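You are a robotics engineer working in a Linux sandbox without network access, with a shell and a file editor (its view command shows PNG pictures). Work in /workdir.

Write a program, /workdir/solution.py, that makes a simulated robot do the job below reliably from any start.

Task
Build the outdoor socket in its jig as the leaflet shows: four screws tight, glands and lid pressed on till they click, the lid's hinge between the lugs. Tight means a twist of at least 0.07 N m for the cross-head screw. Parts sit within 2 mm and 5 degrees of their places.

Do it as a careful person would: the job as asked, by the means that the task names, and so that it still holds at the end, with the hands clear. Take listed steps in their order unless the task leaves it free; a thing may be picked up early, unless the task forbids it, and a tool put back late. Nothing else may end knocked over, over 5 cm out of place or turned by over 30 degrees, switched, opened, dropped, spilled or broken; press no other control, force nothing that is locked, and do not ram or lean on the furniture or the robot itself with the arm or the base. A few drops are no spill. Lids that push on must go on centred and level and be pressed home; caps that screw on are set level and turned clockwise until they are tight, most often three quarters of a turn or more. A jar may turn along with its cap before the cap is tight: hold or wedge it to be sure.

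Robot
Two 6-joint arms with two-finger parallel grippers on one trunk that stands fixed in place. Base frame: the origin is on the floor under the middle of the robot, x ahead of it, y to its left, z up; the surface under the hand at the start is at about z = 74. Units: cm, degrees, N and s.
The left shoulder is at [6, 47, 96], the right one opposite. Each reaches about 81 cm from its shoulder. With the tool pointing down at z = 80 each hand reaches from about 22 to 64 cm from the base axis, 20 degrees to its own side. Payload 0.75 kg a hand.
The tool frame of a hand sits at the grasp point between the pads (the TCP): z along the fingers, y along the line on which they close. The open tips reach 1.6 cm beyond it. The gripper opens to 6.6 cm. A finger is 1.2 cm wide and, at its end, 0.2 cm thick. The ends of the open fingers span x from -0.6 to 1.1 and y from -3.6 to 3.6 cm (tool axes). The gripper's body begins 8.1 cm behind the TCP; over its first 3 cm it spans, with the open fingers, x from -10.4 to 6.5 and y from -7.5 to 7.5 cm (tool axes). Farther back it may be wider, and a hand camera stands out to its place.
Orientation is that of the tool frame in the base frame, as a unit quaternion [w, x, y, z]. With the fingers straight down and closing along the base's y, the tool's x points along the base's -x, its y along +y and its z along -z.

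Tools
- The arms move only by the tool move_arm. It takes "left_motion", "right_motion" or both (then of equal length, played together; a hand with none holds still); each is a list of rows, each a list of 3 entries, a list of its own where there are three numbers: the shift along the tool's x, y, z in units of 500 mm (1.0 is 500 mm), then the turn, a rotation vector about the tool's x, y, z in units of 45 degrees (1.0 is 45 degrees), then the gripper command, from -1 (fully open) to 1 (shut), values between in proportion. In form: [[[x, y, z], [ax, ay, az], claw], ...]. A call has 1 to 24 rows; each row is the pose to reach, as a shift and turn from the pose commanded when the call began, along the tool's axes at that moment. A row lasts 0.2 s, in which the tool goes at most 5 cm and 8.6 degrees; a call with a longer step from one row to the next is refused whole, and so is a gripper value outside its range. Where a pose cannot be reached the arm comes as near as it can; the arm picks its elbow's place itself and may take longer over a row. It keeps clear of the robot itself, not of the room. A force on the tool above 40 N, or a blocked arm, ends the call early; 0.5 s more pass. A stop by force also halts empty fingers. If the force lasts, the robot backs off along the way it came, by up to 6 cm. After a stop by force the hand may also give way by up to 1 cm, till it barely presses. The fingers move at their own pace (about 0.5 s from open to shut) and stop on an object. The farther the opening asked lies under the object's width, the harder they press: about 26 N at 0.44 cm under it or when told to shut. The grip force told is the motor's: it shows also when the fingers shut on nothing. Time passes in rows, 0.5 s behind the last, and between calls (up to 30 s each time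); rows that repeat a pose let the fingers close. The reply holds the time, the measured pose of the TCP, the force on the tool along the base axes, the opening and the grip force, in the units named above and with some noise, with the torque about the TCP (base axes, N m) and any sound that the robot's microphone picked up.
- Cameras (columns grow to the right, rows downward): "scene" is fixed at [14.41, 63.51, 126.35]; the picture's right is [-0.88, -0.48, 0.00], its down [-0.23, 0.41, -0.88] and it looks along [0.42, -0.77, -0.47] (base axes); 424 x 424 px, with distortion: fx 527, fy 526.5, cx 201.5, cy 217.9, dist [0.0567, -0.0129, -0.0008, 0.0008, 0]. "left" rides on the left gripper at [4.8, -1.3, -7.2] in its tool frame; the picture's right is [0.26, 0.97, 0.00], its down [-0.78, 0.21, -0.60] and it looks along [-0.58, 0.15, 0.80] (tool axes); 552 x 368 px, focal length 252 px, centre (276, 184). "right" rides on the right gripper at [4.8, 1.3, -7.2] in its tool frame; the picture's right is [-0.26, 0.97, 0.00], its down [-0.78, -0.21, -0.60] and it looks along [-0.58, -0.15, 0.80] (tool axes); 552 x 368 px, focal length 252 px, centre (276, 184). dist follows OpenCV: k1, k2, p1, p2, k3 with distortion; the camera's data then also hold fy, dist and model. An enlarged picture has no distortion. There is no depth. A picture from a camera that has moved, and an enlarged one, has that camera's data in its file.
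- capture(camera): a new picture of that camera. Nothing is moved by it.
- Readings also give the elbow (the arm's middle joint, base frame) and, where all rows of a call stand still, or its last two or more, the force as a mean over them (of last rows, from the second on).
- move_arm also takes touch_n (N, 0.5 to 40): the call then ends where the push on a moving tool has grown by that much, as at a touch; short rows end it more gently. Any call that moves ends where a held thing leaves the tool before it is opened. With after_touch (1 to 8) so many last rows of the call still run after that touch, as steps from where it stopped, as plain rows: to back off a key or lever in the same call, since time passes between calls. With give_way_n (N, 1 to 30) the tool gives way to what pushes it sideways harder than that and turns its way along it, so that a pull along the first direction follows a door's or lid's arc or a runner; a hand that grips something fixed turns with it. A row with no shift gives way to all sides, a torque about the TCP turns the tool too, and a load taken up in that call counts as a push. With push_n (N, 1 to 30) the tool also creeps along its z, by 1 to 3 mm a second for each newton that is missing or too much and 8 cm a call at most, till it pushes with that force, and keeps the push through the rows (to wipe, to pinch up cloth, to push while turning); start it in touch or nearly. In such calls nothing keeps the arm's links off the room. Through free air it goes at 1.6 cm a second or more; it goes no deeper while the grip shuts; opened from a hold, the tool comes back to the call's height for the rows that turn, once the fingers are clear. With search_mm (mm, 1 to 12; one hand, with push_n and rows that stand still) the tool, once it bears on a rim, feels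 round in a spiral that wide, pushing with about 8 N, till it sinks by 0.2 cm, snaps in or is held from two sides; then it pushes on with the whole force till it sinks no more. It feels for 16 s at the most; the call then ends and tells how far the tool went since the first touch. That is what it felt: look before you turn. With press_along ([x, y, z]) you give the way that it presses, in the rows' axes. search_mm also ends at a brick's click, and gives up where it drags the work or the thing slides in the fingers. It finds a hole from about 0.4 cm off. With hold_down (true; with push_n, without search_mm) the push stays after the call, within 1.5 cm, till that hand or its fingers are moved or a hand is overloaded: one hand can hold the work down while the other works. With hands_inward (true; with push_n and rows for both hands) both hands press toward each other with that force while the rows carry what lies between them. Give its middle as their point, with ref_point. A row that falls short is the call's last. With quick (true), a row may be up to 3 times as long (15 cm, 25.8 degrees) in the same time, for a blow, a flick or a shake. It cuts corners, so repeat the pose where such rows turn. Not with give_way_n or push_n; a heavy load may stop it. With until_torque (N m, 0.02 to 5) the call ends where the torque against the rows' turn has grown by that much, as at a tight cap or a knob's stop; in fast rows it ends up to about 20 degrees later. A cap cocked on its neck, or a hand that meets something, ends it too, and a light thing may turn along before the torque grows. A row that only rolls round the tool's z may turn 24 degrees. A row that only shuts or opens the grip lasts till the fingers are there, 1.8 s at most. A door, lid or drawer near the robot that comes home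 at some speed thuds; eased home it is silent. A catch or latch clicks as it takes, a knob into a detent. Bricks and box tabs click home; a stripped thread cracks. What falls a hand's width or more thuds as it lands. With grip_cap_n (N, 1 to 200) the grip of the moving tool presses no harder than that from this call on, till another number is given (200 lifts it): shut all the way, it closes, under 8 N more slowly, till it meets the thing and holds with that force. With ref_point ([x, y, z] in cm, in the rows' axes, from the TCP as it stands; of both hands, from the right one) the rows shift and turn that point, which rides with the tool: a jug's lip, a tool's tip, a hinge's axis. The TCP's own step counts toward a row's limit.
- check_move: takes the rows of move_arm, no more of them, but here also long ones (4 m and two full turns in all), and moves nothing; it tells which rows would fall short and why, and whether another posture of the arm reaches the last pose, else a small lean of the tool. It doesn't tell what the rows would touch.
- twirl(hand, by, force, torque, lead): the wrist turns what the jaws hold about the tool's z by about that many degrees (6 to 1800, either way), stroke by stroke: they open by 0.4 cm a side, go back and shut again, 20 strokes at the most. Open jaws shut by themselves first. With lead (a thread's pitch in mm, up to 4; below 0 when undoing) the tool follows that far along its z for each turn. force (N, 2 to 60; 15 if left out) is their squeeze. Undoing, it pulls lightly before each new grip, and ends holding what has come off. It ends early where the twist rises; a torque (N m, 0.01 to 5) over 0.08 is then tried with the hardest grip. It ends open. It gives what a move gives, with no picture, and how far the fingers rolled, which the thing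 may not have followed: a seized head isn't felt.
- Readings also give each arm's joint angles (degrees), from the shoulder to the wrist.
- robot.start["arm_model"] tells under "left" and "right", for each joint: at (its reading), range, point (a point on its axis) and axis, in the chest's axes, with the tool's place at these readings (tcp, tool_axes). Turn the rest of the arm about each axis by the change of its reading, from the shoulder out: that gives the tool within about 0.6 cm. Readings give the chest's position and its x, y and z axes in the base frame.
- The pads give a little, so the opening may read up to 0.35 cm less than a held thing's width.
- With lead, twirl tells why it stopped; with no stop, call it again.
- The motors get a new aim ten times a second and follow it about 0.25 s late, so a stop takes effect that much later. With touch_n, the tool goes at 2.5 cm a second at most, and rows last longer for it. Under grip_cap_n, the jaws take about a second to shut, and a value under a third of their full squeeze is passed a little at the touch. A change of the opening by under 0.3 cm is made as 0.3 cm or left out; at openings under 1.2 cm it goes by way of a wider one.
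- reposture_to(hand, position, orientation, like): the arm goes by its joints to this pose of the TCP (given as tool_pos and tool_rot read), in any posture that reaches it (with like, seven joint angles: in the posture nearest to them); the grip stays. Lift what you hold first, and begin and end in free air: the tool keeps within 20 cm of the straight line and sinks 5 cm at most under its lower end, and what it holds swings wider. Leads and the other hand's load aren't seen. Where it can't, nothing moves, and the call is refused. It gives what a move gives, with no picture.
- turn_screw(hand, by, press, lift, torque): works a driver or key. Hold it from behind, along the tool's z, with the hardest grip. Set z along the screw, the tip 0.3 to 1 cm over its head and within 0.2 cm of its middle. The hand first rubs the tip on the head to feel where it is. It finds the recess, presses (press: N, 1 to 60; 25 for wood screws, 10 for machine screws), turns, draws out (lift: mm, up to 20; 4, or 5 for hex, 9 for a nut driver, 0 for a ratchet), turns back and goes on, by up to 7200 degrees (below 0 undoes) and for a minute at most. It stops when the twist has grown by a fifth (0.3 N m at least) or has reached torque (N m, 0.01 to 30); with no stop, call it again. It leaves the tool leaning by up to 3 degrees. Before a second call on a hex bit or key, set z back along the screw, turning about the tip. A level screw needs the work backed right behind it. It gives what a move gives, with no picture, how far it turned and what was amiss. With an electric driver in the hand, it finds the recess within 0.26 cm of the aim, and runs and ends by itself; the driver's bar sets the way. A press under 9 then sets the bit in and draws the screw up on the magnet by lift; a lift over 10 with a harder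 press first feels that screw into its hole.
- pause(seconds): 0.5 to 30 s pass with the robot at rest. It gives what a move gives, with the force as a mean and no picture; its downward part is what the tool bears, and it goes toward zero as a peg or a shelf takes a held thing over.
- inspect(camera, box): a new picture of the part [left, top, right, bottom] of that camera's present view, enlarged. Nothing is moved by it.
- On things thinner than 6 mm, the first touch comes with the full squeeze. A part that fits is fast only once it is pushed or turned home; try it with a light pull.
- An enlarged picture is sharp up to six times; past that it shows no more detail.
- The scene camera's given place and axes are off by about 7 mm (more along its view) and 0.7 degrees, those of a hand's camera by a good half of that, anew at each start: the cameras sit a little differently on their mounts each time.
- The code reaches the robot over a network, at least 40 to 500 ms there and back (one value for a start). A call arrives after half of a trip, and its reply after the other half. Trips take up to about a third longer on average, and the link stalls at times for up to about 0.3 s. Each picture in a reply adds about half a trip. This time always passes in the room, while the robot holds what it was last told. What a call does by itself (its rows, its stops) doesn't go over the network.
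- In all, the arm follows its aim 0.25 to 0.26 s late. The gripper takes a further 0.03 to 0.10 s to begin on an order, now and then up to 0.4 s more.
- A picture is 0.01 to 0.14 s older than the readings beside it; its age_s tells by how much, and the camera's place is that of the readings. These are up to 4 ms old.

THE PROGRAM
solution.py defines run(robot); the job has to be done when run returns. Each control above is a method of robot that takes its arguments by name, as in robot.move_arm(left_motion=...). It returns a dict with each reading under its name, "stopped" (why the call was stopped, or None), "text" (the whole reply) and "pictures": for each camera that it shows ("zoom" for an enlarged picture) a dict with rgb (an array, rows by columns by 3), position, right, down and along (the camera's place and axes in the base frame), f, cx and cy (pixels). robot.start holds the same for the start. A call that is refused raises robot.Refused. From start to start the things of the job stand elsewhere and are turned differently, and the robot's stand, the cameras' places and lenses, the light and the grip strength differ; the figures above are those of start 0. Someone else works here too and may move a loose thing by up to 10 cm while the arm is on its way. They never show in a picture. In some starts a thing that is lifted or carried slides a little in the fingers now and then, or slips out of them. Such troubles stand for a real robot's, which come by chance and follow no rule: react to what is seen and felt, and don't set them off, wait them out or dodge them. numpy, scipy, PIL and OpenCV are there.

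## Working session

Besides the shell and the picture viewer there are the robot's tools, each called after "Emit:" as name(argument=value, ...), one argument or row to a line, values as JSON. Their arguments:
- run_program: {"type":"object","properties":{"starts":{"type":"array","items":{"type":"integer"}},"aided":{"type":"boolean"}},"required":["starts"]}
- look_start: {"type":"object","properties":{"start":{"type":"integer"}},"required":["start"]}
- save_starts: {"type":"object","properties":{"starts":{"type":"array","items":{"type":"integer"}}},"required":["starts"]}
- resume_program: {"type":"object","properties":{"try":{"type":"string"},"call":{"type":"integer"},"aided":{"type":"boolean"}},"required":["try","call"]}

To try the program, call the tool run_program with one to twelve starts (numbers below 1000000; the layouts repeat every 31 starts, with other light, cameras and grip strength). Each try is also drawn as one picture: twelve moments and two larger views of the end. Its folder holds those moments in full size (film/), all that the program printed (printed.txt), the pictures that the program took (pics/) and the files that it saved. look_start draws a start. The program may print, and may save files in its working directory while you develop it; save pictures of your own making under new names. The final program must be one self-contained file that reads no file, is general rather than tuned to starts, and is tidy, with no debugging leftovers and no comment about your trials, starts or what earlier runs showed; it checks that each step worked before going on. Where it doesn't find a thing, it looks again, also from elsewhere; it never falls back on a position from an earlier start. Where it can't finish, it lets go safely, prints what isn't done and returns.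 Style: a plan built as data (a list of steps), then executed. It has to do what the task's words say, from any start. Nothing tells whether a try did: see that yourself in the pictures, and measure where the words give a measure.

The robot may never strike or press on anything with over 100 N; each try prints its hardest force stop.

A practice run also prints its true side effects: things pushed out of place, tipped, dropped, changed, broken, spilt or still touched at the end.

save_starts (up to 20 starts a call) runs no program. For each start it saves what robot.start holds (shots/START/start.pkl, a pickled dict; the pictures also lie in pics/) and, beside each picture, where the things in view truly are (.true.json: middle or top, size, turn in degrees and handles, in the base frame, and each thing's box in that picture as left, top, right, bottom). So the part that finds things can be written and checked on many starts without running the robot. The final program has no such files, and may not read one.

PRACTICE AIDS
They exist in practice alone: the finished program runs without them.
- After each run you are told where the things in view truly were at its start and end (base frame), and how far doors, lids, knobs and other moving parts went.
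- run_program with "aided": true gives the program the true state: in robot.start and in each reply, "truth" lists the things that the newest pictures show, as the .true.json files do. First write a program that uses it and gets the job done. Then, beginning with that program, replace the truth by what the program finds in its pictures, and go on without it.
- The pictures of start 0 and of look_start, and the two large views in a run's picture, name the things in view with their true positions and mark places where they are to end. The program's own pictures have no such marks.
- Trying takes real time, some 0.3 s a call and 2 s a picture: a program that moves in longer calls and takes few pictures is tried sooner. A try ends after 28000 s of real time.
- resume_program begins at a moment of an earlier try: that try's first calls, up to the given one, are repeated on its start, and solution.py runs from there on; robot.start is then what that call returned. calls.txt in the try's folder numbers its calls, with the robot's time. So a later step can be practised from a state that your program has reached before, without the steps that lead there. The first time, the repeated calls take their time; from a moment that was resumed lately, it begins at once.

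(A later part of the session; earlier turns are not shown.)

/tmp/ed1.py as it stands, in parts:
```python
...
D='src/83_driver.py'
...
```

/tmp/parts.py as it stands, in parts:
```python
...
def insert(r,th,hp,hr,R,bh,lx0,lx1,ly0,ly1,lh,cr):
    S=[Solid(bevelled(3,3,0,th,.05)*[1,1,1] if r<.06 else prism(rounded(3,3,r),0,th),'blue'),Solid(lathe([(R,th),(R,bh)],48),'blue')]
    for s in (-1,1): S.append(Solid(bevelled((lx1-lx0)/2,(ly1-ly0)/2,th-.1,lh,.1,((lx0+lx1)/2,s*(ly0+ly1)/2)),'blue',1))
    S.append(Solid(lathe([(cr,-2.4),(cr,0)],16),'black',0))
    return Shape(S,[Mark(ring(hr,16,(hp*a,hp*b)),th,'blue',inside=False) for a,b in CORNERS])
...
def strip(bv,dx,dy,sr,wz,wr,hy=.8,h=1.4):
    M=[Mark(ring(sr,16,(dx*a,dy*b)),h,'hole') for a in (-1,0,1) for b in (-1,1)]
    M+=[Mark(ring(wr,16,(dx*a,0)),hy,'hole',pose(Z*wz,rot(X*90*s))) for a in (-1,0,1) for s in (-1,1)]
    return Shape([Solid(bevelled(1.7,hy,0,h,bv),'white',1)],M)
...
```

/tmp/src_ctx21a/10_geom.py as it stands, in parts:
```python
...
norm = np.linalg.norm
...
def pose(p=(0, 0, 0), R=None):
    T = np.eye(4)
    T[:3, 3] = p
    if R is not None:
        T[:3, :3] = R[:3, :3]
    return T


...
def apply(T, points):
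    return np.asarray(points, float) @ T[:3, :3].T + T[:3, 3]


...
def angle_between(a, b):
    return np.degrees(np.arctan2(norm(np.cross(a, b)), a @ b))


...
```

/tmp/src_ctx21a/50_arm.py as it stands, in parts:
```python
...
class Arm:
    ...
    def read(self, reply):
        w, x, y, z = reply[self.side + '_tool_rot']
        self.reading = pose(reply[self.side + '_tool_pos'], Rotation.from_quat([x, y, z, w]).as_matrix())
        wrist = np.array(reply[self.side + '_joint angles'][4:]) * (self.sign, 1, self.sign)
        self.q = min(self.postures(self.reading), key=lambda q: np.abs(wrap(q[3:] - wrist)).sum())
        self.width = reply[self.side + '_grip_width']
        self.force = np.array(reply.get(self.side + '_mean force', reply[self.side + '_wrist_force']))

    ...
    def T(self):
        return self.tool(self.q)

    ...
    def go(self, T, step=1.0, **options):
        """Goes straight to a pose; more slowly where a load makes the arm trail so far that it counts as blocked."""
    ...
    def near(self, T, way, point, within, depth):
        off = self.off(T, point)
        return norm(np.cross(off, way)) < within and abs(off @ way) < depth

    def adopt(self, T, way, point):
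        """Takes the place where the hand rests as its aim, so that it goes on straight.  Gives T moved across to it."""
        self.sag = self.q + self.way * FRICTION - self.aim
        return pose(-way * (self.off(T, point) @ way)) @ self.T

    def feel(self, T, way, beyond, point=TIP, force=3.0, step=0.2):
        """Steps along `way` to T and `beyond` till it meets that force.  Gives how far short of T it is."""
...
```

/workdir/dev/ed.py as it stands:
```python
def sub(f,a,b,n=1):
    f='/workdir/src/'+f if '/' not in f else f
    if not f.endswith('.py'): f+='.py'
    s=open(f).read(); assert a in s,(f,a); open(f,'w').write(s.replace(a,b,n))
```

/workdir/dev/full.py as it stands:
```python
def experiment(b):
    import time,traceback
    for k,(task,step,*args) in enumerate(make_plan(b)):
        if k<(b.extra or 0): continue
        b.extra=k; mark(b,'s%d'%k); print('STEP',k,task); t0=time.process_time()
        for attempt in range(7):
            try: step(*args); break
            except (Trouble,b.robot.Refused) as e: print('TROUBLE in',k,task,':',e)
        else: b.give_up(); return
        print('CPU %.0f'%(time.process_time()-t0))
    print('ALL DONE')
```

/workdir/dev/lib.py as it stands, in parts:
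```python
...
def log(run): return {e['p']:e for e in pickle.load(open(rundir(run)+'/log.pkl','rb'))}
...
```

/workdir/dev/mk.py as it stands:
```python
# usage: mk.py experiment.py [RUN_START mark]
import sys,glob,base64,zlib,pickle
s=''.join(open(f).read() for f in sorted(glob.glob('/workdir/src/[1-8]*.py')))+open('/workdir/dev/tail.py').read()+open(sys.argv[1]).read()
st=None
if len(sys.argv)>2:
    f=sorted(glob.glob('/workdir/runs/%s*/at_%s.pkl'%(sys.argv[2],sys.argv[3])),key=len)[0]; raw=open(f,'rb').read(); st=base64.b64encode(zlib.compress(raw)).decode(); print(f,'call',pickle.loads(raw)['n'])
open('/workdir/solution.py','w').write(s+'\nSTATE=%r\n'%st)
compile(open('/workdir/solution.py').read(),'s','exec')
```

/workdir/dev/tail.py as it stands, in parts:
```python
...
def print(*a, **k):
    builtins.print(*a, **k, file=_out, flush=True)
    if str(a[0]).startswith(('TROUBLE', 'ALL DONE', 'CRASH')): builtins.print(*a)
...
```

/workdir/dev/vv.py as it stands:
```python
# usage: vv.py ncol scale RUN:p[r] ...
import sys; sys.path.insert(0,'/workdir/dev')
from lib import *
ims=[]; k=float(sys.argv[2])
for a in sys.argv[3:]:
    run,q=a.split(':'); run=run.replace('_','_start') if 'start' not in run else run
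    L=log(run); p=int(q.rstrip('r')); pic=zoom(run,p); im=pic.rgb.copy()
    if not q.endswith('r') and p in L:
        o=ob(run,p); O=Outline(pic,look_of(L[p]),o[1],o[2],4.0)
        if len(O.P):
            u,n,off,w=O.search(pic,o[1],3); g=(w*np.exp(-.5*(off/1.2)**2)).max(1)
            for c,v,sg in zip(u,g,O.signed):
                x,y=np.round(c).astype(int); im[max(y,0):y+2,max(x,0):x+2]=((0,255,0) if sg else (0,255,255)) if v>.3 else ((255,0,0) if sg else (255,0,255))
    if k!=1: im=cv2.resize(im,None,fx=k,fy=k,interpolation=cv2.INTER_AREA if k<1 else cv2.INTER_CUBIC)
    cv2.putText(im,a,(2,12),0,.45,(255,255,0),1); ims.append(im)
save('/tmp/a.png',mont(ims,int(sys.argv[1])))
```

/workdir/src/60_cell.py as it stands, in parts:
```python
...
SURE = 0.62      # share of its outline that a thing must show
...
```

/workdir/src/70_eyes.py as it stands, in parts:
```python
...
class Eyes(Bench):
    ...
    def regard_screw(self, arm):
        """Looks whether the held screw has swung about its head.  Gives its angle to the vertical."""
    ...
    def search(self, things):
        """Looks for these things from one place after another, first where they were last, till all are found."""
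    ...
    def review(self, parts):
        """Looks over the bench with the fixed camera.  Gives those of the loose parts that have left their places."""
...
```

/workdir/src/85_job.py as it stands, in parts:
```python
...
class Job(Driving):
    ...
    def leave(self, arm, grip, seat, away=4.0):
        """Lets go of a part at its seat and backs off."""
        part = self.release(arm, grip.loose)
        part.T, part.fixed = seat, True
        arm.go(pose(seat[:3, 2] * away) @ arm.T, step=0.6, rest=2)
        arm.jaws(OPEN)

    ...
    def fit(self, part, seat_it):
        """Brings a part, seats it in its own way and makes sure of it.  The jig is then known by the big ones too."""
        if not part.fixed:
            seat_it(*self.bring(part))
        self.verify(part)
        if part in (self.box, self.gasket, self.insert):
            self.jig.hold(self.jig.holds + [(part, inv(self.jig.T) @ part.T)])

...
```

```bash
cd /workdir; export OMP_NUM_THREADS=1 OPENBLAS_NUM_THREADS=1; python3 dev/vv.py 4 0.68 077_278:190 077_278:192 077_278:193 077_278:194 077_278:195 077_278:197 077_278:198 077_278:199 077_278:201 077_278:202 077_278:203 077_278:204;  python3 - <<'E'
import sys; sys.path.insert(0,'dev')
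from lib import *
L=log('077_start278'); last=None
for p in range(190,204):
    if p in L: print(p,L[p]['n'],L[p]['cam'][:3,3].round(1),[(t['name'][-6:],t['centre'],t['tilt']) for t in L[p]['truth'] if 'cross-head' in t['name'] or 'box' in t['name']])
E
```

```text
190 670 [ 43.1 -19.6  91.3] [('et box', [50.4, -15.0, 77.9], 0), (' screw', [52.6, -12.7, 80.8], 0), (' screw', [48.2, -17.3, 82.4], 1)]
191 671 [ 43.1 -19.6  91.3] [('et box', [50.4, -15.0, 77.9], 0), (' screw', [52.6, -12.7, 80.8], 0), (' screw', [48.2, -17.3, 82.4], 1)]
192 683 [ 43.1 -19.5  89.8] [('et box', [50.4, -15.0, 77.9], 0), (' screw', [52.7, -12.7, 80.8], 0), (' screw', [48.2, -17.3, 81.0], 1)]
193 688 [ 40.  -35.6  87.8] [('et box', [39.9, -18.7, 77.3], 17), (' screw', [38.2, -20.8, 80.7], 17), (' screw', [33.7, -33.6, 79.1], 41)]
194 692 [ 32.7 -12.5  80.1] [('et box', [39.9, -18.7, 77.3], 17), (' screw', [38.2, -20.8, 80.7], 17), (' screw', [28.7, -3.1, 77.1], 80)]
195 703 [ 32.8 -12.8  80.8] [('et box', [39.9, -18.7, 77.3], 17), (' screw', [38.2, -20.8, 80.7], 17), (' screw', [28.9, -3.3, 74.3], 81)]
197 710 [ 30.3  -5.8 100.9] [('et box', [39.9, -18.7, 77.3], 17), (' screw', [38.2, -20.8, 80.7], 17), (' screw', [28.9, -3.3, 74.3], 81)]
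198 711 [ 30.3  -5.8 100.9] [('et box', [39.9, -18.7, 77.3], 17), (' screw', [38.2, -20.8, 80.7], 17), (' screw', [37.6, -17.5, 80.9], 85), (' screw', [28.9, -3.3, 74.3], 81)]
199 712 [ 30.3  -5.8 100.9] [('et box', [39.9, -18.7, 77.3], 17), (' screw', [38.2, -20.8, 80.7], 17), (' screw', [28.9, -3.3, 74.3], 81)]
200 713 [ 30.3  -5.8 100.9] [('et box', [39.9, -18.7, 77.3], 17), (' screw', [38.2, -20.8, 80.7], 17), (' screw', [37.6, -17.5, 80.9], 85), (' screw', [28.9, -3.3, 74.3], 81)]
201 714 [ 30.3  -5.8 100.9] [('et box', [39.9, -18.7, 77.3], 17), (' screw', [38.2, -20.8, 80.7], 17), (' screw', [37.6, -17.5, 80.9], 85), (' screw', [28.9, -3.3, 74.3], 81)]
202 718 [ 37.4 -21.   89.3] [('et box', [40.8, -19.7, 77.3], 16), (' screw', [38.5, -20.8, 80.9], 16), (' screw', [39.6, -17.6, 81.0], 83), (' screw', [28.9, -3.3, 74.3], 81)]
203 732 [ 42.  -25.4  89.6] [('et box', [41.4, -20.2, 77.6], 29), (' screw', [41.8, -22.5, 81.3], 29), (' screw', [28.9, -3.3, 74.3], 81)]
```

View /tmp/a.png

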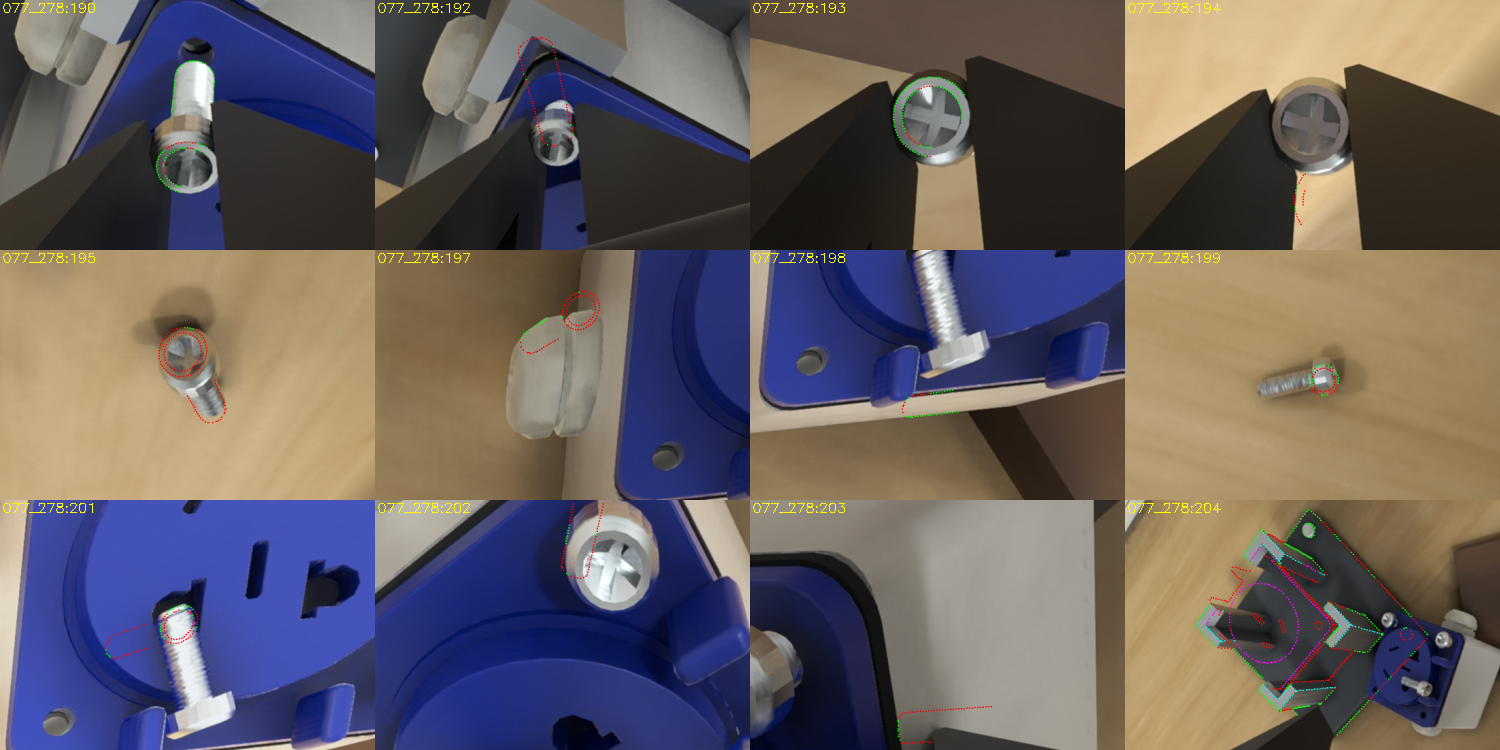

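```bash
cd /workdir; export OMP_NUM_THREADS=1 OPENBLAS_NUM_THREADS=1; cat > /tmp/sw.py <<'E'
import sys,re; sys.path.insert(0,'/workdir/dev')
from lib import *
for r in sys.argv[1:]:
  for f in sorted(glob.glob('/workdir/runs/0%s_start*/dev.txt'%r)):
    run=f.split('/')[-2]; T=open(f).read().split('\n'); L=log(run); out=[]; sq='200'
    for i,l in enumerate(T):
        if l.startswith('SETUP'): sq=l.split()[2]+l.split()[3][0]
        if l.startswith('  swing'):
            up=T[i-7].split(); p=int(up[1][1:-1]); e=L[p]
            cam=e['cam']; G=e['guesses'][0]; head=apply(G,-0.2*Z)
            c=[t for t in e['truth'] if 'cross-head' in t['name']]
            t=min(c,key=lambda t:norm(np.array(t['centre'])-head)) if c else dict(tilt=-1,centre=[0,0,0])
            s=l.split(); 
            if t['tilt']>8 or int(s[-1])>12 or float(up[6])<0.6: out.append('%d sq%s up %s %s| %s %s t%s | true %d z%.1f'%(p,sq,up[6],up[7],s[1],s[2],s[-1],t['tilt'],t['centre'][2]))
    n=sum(l.startswith('  swing') for l in T)
    print(run[4:],n,*out,sep='\n    ' if out else ' ')
E
python3 /tmp/sw.py 76 77 | grep -v "^start... [0-9]*$"; python3 /tmp/sw.py 75 | grep "sq200"
```

```text
start268
    2
    143 sq200 up 0.72 n138| 0.72 n138 t6 | true 17 z81.0
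start213
    8
    193 sq200 up 0.00 n0| 0.82 n35 t58 | true 0 z80.8
    247 sq200 up 0.85 n31| 0.79 n37 t58 | true 53 z81.1
    270 sq200 up 0.00 n0| 0.89 n26 t91 | true 0 z81.0
    291 sq200 up 0.00 n0| 0.85 n41 t96 | true 0 z80.9
    329 sq200 up 0.00 n0| 0.48 n85 t97 | true 0 z80.8
start261
    4
    201 sq200 up 0.70 n82| 0.71 n84 t24 | true 0 z80.8
start278
    4
    192 sq200 up 0.74 n89| 0.75 n88 t42 | true 1 z81.0
    195 sq200l up 0.76 n219| 0.76 n219 t6 | true 17 z82.0
    232 sq200l up 0.81 n36| 0.65 n161 t14 | true 1 z81.2
    178 sq200N up 0.97 n144| 0.97 n145 t11 | true 10 z81.1
```

```bash
cd /workdir; awk "/^STEP 10 /,/^STEP 11 /" runs/077_start213/dev.txt | grep -v "chi \|jaws\|MARK\|doubt\|review\|settle\|sees screw 2.*reach 0.2 \|reach 1.3" | cut -c1-130 | head -70
```

```text
STEP 10 stand screw 2 in its hole
[677] plan ('screw 2', (False,), 'right', 22, array([-0. , -0. , -0.4]), 'n', array([52.78, -6.69]), -45, array([ 0.1 ,  0.36, -0.
  [682 p180] r sees screw 2 0.53 n137 reach 0.7 d [ 0.02 -0.01  0.02] [ 0.1  0.1 -0.6]
  [684 p181] r sees screw 2 0.53 n137 reach 0.4 d [-0.04 -0.01 -0.03] [-0.   0.1 -0. ]
  [686 p182] r sees screw 2 0.60 n155 reach 0.4 d [ 0.01  0.1  -0.05] [-0.2 -0.1 -0. ]
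  [688 p183] r sees screw 2 0.53 n152 reach 0.4 d [-0.04  0.13 -0.12] [-0.5 -0.1 -0. ]
  [693 p184] r sees screw 2 0.98 n78 reach 0.3 d [ 0.    0.03 -0.01] [-0.3 -1.1 -0. ]
[693] pick (True, 0.76, array([-0.08,  0.17, -0.03, -0.26, -1.15,  0.46]))
  [696 p185] r sees jig 0.64 n1353 reach 0.3 d [ 0.03  0.01 -0.01] [ 0.6 -0.5  0.3]
  [697 p186] r sees screw hole 0.85 n61 reach 0.3 d [-0.05 -0.03 -0.02] [-0.1 -0.  -0. ]
  [699 p188] r sees screw hole 0.83 n61 reach 0.1 d [-0.02 -0.01  0.  ] [-0. -0. -0.]
  line up [ 0.18 -0.04  0.77] [ 0.6  0.5 -0.2]
  [707 p190] r sees screw hole 0.69 n53 reach 0.2 d [0.07 0.01 0.05] [-0.  0. -0.]
  line up [-0.1   0.03  0.12] [ 0.6 -0.3 -0.1]
  [710 p192] r sees screw hole 0.72 n44 reach 0.2 d [-0.02  0.01  0.02] [ 0.  0. -0.]
  line up [ 0.01 -0.05  0.01] [ 0.1 -0.1 -0. ]
   feel left 1.26 short 1.29 [ 0.04 -0.03  1.29] [ 0.9 -0.3 -0.6]
   feel left 1.01 short 0.99 [ 0.07 -0.05  0.99] [ 0.5 -0.3 -0.3]
   feel left 0.76 short 0.78 [ 0.07 -0.07  0.78] [ 0.5 -0.2 -0.5]
   feel left 0.51 short 0.56 [ 0.1  -0.08  0.56] [ 0.1 -0.7  0.1]
   feel left 0.26 short 0.56 [ 0.14 -0.04  0.56] [-1.6 -1.2  2.3]
   wriggle [0. 0. 0.] [0. 0. 0.] [-0.01  0.    0.  ] [ 0.3 -0.2  0.6]
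  swing 0.82 n35 ev 17 tilt 58
TROUBLE in 10 stand screw 2 in its hole : screw 2 does not go into its hole
  [722 p194] r sees screw 2 0.73 n41 reach 0.6 d [-0.04  0.28  0.33] [ 0.4 -0.1 -0.3]
   feel left 0.85 short 0.90 [ 0.21 -0.1   0.9 ] [-0.3 -0.5 -0.5]
   feel left 0.65 short 0.60 [ 0.19 -0.17  0.6 ] [-0.8 -1.2 -0. ]
   feel left 0.45 short 0.54 [ 0.2  -0.06  0.54] [-0.3 -0.1  0.5]
   feel left 0.25 short 0.31 [ 0.21 -0.05  0.31] [ 0.1 -0.   0.1]
   feel left 0.05 short 0.03 [ 0.21 -0.05  0.03] [-0.2  0.2 -0.1]
   feel left -0.15 short -0.08 [ 0.2  -0.08 -0.08] [-0.4 -0.4  0.9]
   feel left -0.35 short -0.08 [ 0.22 -0.06 -0.08] [-1.3 -0.8  3. ]
  [738 p196] r sees screw 2 0.49 n178 reach 1.1 d [-0.15 -0.06 -0.13] [-0.7 -1.8  1.4]
[748] plan ('screw 2', (False,), 'right', 29, array([ 0. ,  0. , -0.4]), 'n', array([52.78, -6.69]), 82, array([ 0.06,  0.48, -0.8
  [755 p203] r sees screw 2 0.95 n245 reach 0.4 d [-0.09 -0.01  0.04] [ 0.1 -0.3  0. ]
[761] pick (False, 1.6, None)
[762] plan ('screw 2', (False,), 'right', 22, array([ 0. ,  0. , -0.4]), 'n', array([52.78, -6.69]), 75, array([ 0.1 ,  0.36, -0.9
  [768 p205] r sees screw 2 0.61 n251 reach 0.4 d [ 0.11 -0.04 -0.11] [11.6  3.8 -0. ]
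  [770 p206] r sees screw 2 0.37 n220 reach 0.4 d [ 0.02  0.31 -0.27] [ 1.4 -1.3 -0. ]
  [772 p207] r sees screw 2 0.58 n242 reach 0.4 d [ 0.29 -0.37 -0.11] [ 9.1 -1.1 -0.1]
  [774 p208] r sees screw 2 0.36 n209 reach 0.4 d [ 0.02  0.34 -0.25] [ 0.4 -3.   0. ]
[779] pick (False, 1.6, None)
[780] plan ('screw 2', (False,), 'right', 36, array([ 0. ,  0. , -0.4]), 'n', array([52.78, -6.69]), 53, array([ 0.36,  0.47, -0.8
[784] pick (False, 1.6, None)
[794] plan ('screw 2', (False,), 'right', 29, array([ 0. , -0. , -0.4]), 'n', array([52.78, -6.69]), -173, array([ 0.06,  0.48, -0
[800] pick (False, 1.6, None)
  [805 p217] r sees jig 0.82 n1364 reach 0.4 d [ 0.01 -0.    0.03] [ 0.4 -0.3 -0.1]
[816] plan ('screw 2', (False,), 'right', 0, array([-0.  , -0.15, -1.42]), 'F', array([32.  , -0.98]), 0, array([ 0.,  0., -1.]), 
  [823 p228] r sees screw 2 0.65 n172 reach 0.3 d [ 0.04 -0.08 -0.14] [ 1.3 -2.2 -0.8]
   feel left 0.28 short 0.15 [-0.08 -0.18  0.15] [-0.6 -1.   0.1]
   feel left 0.16 short 0.24 [0.05 0.15 0.24] [-2.4 -3.8 -0.2]
   feel left 0.04 short -0.09 [-0.06 -0.01 -0.09] [0.2 0.2 3.3]
  [832 p229] r sees screw 2 0.00 n0 reach 0.3 d [-0.  0. -0.] [ 0.  0. -0.]
  [832 p229] r sees screw 2 0.00 n0 reach 0.8 d [-0.  0. -0.] [ 0.  0. -0.]
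[832] pick (True, 0.27, array([-0.  ,  0.27,  0.09, -0.22,  0.01,  0.04]))
  [835 p230] r sees screw 2 0.00 n0 reach 0.8 d [ 0.  0. -0.] [ 0. -0.  0.]
   feel left 0.81 short 0.85 [-0.06  0.13  0.85] [ 0.5  0.7 -0.3]
   feel left 0.61 short 0.72 [-0.1   0.09  0.72] [0.7 0.7 0.3]
   feel left 0.41 short 0.36 [-0.12  0.04  0.36] [-0.   0.2 -0.1]
   feel left 0.21 short 0.06 [-0.19 -0.05  0.06] [-0.3 -0.6  0.1]
   feel left 0.01 short -0.01 [-0.18 -0.09 -0.01] [-0.4 -1.4  3. ]
   feel left -0.19 short 0.01 [-0.01  0.31  0.01] [-1.6 -2.6  0.1]
   feel left -0.39 short 0.01 [0.   0.33 0.01] [0.1 0.3 8.9]
  [847 p231] r sees screw 2 0.64 n139 reach 1.1 d [-0.02 -0.01 -0.12] [-1.  -4.5 -1.3]
[848] plan ('screw 2', (False,), 'right', 44, array([-0. ,  0. , -0.4]), 'n', array([52.78, -6.69]), 143, array([ 0.42,  0.55, -0.
  [854 p233] r sees screw 2 0.68 n191 reach 0.4 d [ 0.01  0.02 -0.03] [-4.8  1.9  0. ]
   feel left 0.26 short 0.37 [0.19 0.03 0.37] [0.3 0.6 0.3]
   feel left 0.14 short 0.26 [0.22 0.05 0.26] [0.3 0.7 0.4]
   feel left 0.02 short 0.13 [0.22 0.04 0.13] [0.  0.4 0.1]
   feel left -0.10 short 0.02 [0.24 0.01 0.02] [0.2 0.1 1. ]
```

```bash
cd /workdir; export OMP_NUM_THREADS=1 OPENBLAS_NUM_THREADS=1; python3 /tmp/sw.py 75 | grep "sq12"; for r in 273:14 275:14 276:16; do s=${r#*:}; awk "/^STEP $s /,/^STEP $((s+1)) /" runs/077_start${r%:*}/dev.txt | grep -v "chi \|jaws\|MARK\|doubt\|review\|sees jig\|sees electric" | cut -c1-130 | head -22; done
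```

```text
    154 sq12l up 0.54 n115| 0.71 n90 t103 | true 41 z81.8
    177 sq12l up 0.84 n53| 0.64 n167 t21 | true 3 z81.2
    137 sq12N up 0.98 n128| 0.98 n163 t28 | true 1 z82.0
    144 sq12N up 0.52 n50| 0.82 n156 t77 | true 71 z81.5
    192 sq12t up 0.51 n171| 0.70 n149 t89 | true 16 z82.0
STEP 14 drive screw 4 tight
  [915 p243] r sees screw 4 0.68 n98 reach 0.4 d [-0.02  0.07 -0.02] [-0. -0.  0.]
  line up [-0.25 -0.12  1.47] [0.4 0.5 0.5]
[921] settle (array([ 0.03, -0.13,  0.09]), array([ 0.12, -0.02, -0.11]))
  line up [ 0.04 -0.13  0.1 ] [ 0.1  0.  -0.1]
[929] settle (array([-0.11,  0.13,  0.06]), array([0.02, 0.02, 0.15]))
   feel left -0.24 short -0.04 [-0.08  0.12 -0.04] [ 0.  -0.3  0.3]
   feel left -0.44 short -0.04 [-0.02  0.13 -0.04] [-0.4 -0.5  1. ]
   feel left -0.64 short -0.05 [ 0.06  0.13 -0.05] [-1.5 -1.4  2.9]
   drive [-0.14  0.26 -0.52] [-0.16  0.35 12.28]
TROUBLE in 14 drive screw 4 tight : screw 4 did not run in tight
  [947 p249] r sees screw 4 0.67 n90 reach 0.4 d [-0.07 -0.14 -0.06] [-0.  0.  0.]
  line up [-0.2   0.01  1.21] [-0.3  0.4  0.3]
[951] settle (array([-0.01, -0.02, -0.01]), array([-0.03,  0.03, -0.29]))
  line up [ 0.01 -0.05 -0.02] [-0.1 -0.  -0.3]
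[957] settle (array([-0.06,  0.09,  0.14]), array([-0.14, -0.04,  0.04]))
   feel left -0.16 short -0.21 [-0.07  0.1  -0.21] [-0.1  0.1  0.1]
   feel left -0.36 short -0.25 [-0.08  0.07 -0.25] [-0.1  0.4 -0.1]
   feel left -0.56 short -0.48 [-0.09  0.1  -0.48] [-0.4 -0.6  0.6]
   feel left -0.76 short -0.51 [-0.06  0.08 -0.51] [-0.3 -0.8  1.1]
   feel left -0.96 short -0.55 [ 0.07  0.06 -0.55] [-0.1 -0.5  1.8]
  [963]  heard: click
STEP 14 drive screw 4 tight
  [824 p229] r sees screw 4 0.67 n94 reach 0.4 d [-0.02  0.06 -0.06] [-0.  -0.1  0. ]
  line up [0.24 0.   1.75] [ 0.7 -1.  -0.2]
[828] settle (array([-0.04, -0.03, -0.01]), array([0.03, 0.  , 0.04]))
  line up [ 0.04 -0.03 -0.03] [ 0.  -0.3  0. ]
[836] settle (array([-0.01,  0.15, -0.04]), array([0.23, 0.12, 0.13]))
   feel left -0.34 short -0.34 [-0.04  0.2  -0.34] [-0.7 -0.2  1.1]
   feel left -0.54 short -0.34 [-0.03  0.2  -0.34] [-0.9  0.1  1.4]
   feel left -0.74 short -0.34 [-0.04  0.2  -0.34] [-1.7 -1.   3.4]
[845] settle (array([-0.08, -0.02, -0.12]), array([-0.18,  0.29,  0.08]))
   feel left -0.41 short -0.22 [-0.02 -0.06 -0.22] [-1.4 -1.2  2.3]
   drive [ 0.6  -0.83 -0.83] [ 0.96 -1.7  12.79]
TROUBLE in 14 drive screw 4 tight : screw 4 did not run in tight
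  [861 p235] r sees screw 4 0.31 n95 reach 0.4 d [-0.14 -0.14  0.01] [-0.1  0.1 -0. ]
  line up [-0.35 -0.05  1.24] [ 0.1  1.5 -1.1]
[864] settle (array([ 0.16, -0.19,  0.04]), array([ 0.3 ,  0.25, -0.1 ]))
  line up [-0.46 -0.18  0.04] [ 0.1  2.5 -0.1]
[867] settle (array([-0.04,  0.07, -0.05]), array([-0.22,  0.1 ,  0.09]))
  line up [-0.41 -0.06 -0.01] [-0.5  1.5  0. ]
[870] settle (array([0.13, 0.  , 0.02]), array([ 0.19, -0.24,  0.01]))
  line up [0.13 0.06 0.01] [ 0.2 -0.   0.1]
[874] settle (array([ 0.09, -0.06, -0.07]), array([ 0.17,  0.29, -0.15]))
STEP 16 drive screw 3 tight
  [789 p214] r sees screw 3 0.63 n80 reach 0.4 d [0.04 0.01 0.01] [0. 0. 0.]
  line up [-0.33  0.33  1.62] [ 0.1 -1.2  0.5]
[793] settle (array([ 0.08, -0.05,  0.05]), array([-0.01, -0.  , -0.08]))
  line up [ 0.09 -0.11  0.03] [-0.1 -0.  -0.2]
[798] settle (array([0.03, 0.01, 0.11]), array([ 0.05,  0.06, -0.01]))
   feel left -0.19 short 0.00 [0.04 0.04 0.  ] [-1.6  0.7  1.5]
  [801]  heard: click
   drive [-0.07 -0.06 -0.52] [ 1.32  0.76 10.51]
TROUBLE in 16 drive screw 3 tight : screw 3 did not run in tight
  [808 p220] r sees screw 3 0.64 n99 reach 0.4 d [-0.15 -0.08 -0.04] [-0.1  0.2  0. ]
  line up [-0.13  0.13  1.35] [ 0.2 -0.1  0.1]
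[814] settle (array([ 0.08, -0.12, -0.16]), array([ 0.01,  0.05, -0.07]))
  line up [ 0.11 -0.15 -0.19] [-0.  -0.1 -0. ]
[819] settle (array([ 0.05,  0.  , -0.07]), array([ 0.19,  0.07, -0.13]))
   feel left -0.37 short -0.32 [ 0.01 -0.08 -0.32] [0.6 0.6 0.1]
   feel left -0.57 short -0.51 [ 0.   -0.14 -0.51] [-0.3  0.5  0.3]
   feel left -0.77 short -0.55 [ 0.08 -0.08 -0.55] [0.1 0.  0.8]
   feel left -0.97 short -0.60 [ 0.1  -0.02 -0.6 ] [0.4 0.4 1.3]
   feel left -1.17 short -0.67 [ 0.14  0.03 -0.67] [-0.5  0.3  2.6]
  [825]  heard: click
   drive [ 0.05  0.06 -0.8 ] [ 1.38  0.42 10.14]
```

```bash
cd /workdir; export OMP_NUM_THREADS=1 OPENBLAS_NUM_THREADS=1; for r in 068 069 070 071 072 073 074 077; do echo $r $(ls -d runs/${r}_* | wc -l) $(cat runs/${r}_*/printed.txt | grep -c "did not run in tight"); done; cat > dev/drivestat.py <<'E'
import sys,re,glob,numpy as np
for r in sys.argv[1:]:
    R=[];F=[];N=[];D=[]
    for f in sorted(glob.glob('/workdir/runs/0%s_start*/dev.txt'%r)):
        t=open(f).read()
        for m in re.finditer(r'STEP 1[3-6] .*?\n   drive \[(.*?)\]',t,re.S):
            s=m[0]; s=s[s.rindex('line up'):]
            a=re.search(r'\[(\d+)\] settle \(array\(\[(.*?)\]',s); 
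            if not a: continue
            R.append(np.hypot(*np.array(a[2].split(','),float)[:2]))
            fe=re.findall(r'feel left \S+ short \S+ \[(.*?)\]',s)
            F.append(np.array(fe[-1].split(),float)); N.append(s.count('settle')); D.append(np.array(m[1].split(),float))
    R=np.array(R);F=np.array(F);D=np.array(D)
    print(r,len(R),'settle miss med %.3f >0.1: %.2f'%(np.median(R),np.mean(R>.1)),'feel lat med %.3f >.15: %.2f'%(np.median(np.hypot(*F[:,:2].T)),np.mean(np.hypot(*F[:,:2].T)>.15)),'feel z',np.percentile(F[:,2],[5,25,50,75,95]).round(2),'repeats %.2f'%np.mean(np.array(N)>1),'drive z',np.percentile(D[:,2],[0,5,50,95,100]).round(2))
E
python3 dev/drivestat.py 72 73 77; grep -n -A6 "def _settle\|def _st(" dev/tail.py | cut -c1-200
```

```text
068 1 0
069 6 0
070 12 2
071 1 0
072 12 0
073 12 2
074 12 7
077 10 3
72 48 settle miss med 0.052 >0.1: 0.10 feel lat med 0.087 >.15: 0.04 feel z [-0.35 -0.3  -0.27 -0.24 -0.21] repeats 0.02 drive z [-0.89 -0.88 -0.8  -0.74 -0.72]
73 48 settle miss med 0.057 >0.1: 0.12 feel lat med 0.088 >.15: 0.08 feel z [-0.39 -0.32 -0.29 -0.25 -0.18] repeats 0.06 drive z [-0.86 -0.85 -0.8  -0.75 -0.37]
77 36 settle miss med 0.067 >0.1: 0.25 feel lat med 0.091 >.15: 0.11 feel z [-0.36 -0.29 -0.24 -0.22 -0.12] repeats 0.03 drive z [-0.86 -0.84 -0.8  -0.69 -0.52]
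```

```bash
cd /workdir; export OMP_NUM_THREADS=1 OPENBLAS_NUM_THREADS=1; python3 - <<'E'
import sys; sys.path.insert(0,'dev')
from ed import sub
sub('85_job','''                return arm.adopt(T, way, point), point
''','''                return T, point
''')
sub('85_job','''            T = pose(-Z * 1.5) @ above
''','''            T = pose(-Z * 1.5) @ arm.adopt(above, -Z, point)
''')
sub('85_job','''            swung = max(self.regard_screw(arm), angle_between(arm.grip[:3, 2], grip.T[2, :3])) > 30
            if sunk and not swung:
                self.leave(arm, grip, seat)
                return
            arm.go(pose(Z * 0.3) @ above, step=0.4)
            if swung:
                self.retried = True
''','''            if sunk and self.regard_screw(arm) < 50:
                self.leave(arm, grip, seat)
                return
            arm.go(pose(Z * 1.8) @ T, step=0.4, rest=2)
            if max(self.regard_screw(arm), angle_between(arm.grip[:3, 2], grip.T[2, :3])) > 30:
                self.retried = True
''')
sub('70_eyes','''        if fit.score > SURE:
            arm.grip = arm.camera @ fit.T
        return angle_between''','''        if fit.score > SURE + 0.05 and fit.count > 100:        # little of it may show past the fingers
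            arm.grip = arm.camera @ fit.T
        return angle_between''')
sub('85_job','''            arm.feel(T, -Z, 1.0, tip, force=1.5)
            if arm.near(T, Z, tip, 0.2, 1.0):
                break
''','''            if arm.feel(T, -Z, 1.0, tip, force=1.5) < -0.15 and arm.near(T, Z, tip, 0.27, 1.0):    # in the recess
                break
''')
E
cat runs/077_*/dev.txt | grep "review" | awk '{ if ($NF!="None") print }' | sed 's/np.int64//; s/np.float64//' | python3 -c "
import sys,re
import numpy as np
V=[]
for l in sys.stdin:
    m=re.search(r'review (.*?) (\d+) (\d+) \(+(\d+)\)?, \(?([\d.]+)',l)
    if m:
        V.append(float(m[5]))
        if float(m[5])>0.15: print(l.strip())
print(len(V))"; grep -c "review.*None" runs/077_*/dev.txt | tr '\n' ' '; grep -h "review" runs/077_start274/dev.txt | head -12;  python3 dev/moves.py 77
```

```text
review terminal strip 195 76 ((89), (0.38))
241
runs/077_start213/dev.txt:4 runs/077_start261/dev.txt:3 runs/077_start266/dev.txt:3 runs/077_start272/dev.txt:3 runs/077_start273/dev.txt:3 runs/077_start274/dev.txt:3 runs/077_start275/dev.txt:3 runs/077_start276/dev.txt:3 runs/077_start277/dev.txt:3 runs/077_start278/dev.txt:3   review insert 491 235 None
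  review lid 533 380 None
  review terminal strip 116 51 None
  review insert 491 251 (np.int64(235), np.float64(0.0))
  review lid 533 390 (np.int64(380), np.float64(0.0))
  review insert 491 246 (np.int64(251), np.float64(0.0))
  review lid 533 381 (np.int64(390), np.float64(0.0))
  review insert 491 249 (np.int64(246), np.float64(0.0))
  review lid 533 391 (np.int64(381), np.float64(0.0))
  review insert 491 291 (np.int64(249), np.float64(0.0))
  review lid 533 391 (np.int64(391), np.float64(0.0))
  review insert 491 150 (np.int64(291), np.float64(0.0))
start213 terminal strip moved 2.4 between 109 115 steps 4 4 planned 212 UNNOTICED tilt 0
start213 terminal strip moved 2.3 between 119 125 steps 4 4 planned 212 UNNOTICED tilt 0
start213 terminal strip moved 2.1 between 131 137 steps 4 4 planned 212 UNNOTICED tilt 0
start213 terminal strip moved 3.4 between 141 147 steps 4 4 planned 212 UNNOTICED tilt 0
start213 terminal strip moved 3.3 between 153 159 steps 4 4 planned 212 UNNOTICED tilt 0
start213 terminal strip moved 3.3 between 163 169 steps 4 4 planned 212 UNNOTICED tilt 0
start275 terminal strip moved 2.6 between 117 123 steps 4 4 planned 230 UNNOTICED tilt 0
start275 terminal strip moved 2.3 between 127 133 steps 4 4 planned 230 UNNOTICED tilt 0
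start275 terminal strip moved 2.3 between 139 145 steps 4 4 planned 230 UNNOTICED tilt 0
start275 terminal strip moved 4.1 between 159 165 steps 4 4 planned 230 UNNOTICED tilt 0
start275 terminal strip moved 3.7 between 180 186 steps 4 4 planned 230 UNNOTICED tilt 0
start275 terminal strip moved 2.4 between 190 196 steps 4 4 planned 230 UNNOTICED tilt 0
start277 terminal strip moved 3.1 between 153 159 steps 4 4 planned 236 UNNOTICED tilt 0
start277 terminal strip moved 2.8 between 163 169 steps 4 4 planned 236 UNNOTICED tilt 0
start277 terminal strip moved 3.0 between 173 179 steps 4 4 planned 236 UNNOTICED tilt 0
start277 terminal strip moved 1.9 between 183 189 steps 4 4 planned 236 UNNOTICED tilt 0
start277 terminal strip moved 1.8 between 195 201 steps 4 4 planned 236 UNNOTICED tilt 0
10 runs
```

```bash
cd /workdir; export OMP_NUM_THREADS=1 OPENBLAS_NUM_THREADS=1; python3 dev/clean.py; cp solution.py /tmp/clean_ctx21a.py; python3 dev/mk.py dev/full.py
```

```text
attrs never read set()
globals never read []
2556 lines; over 120: 0 prints 3
```

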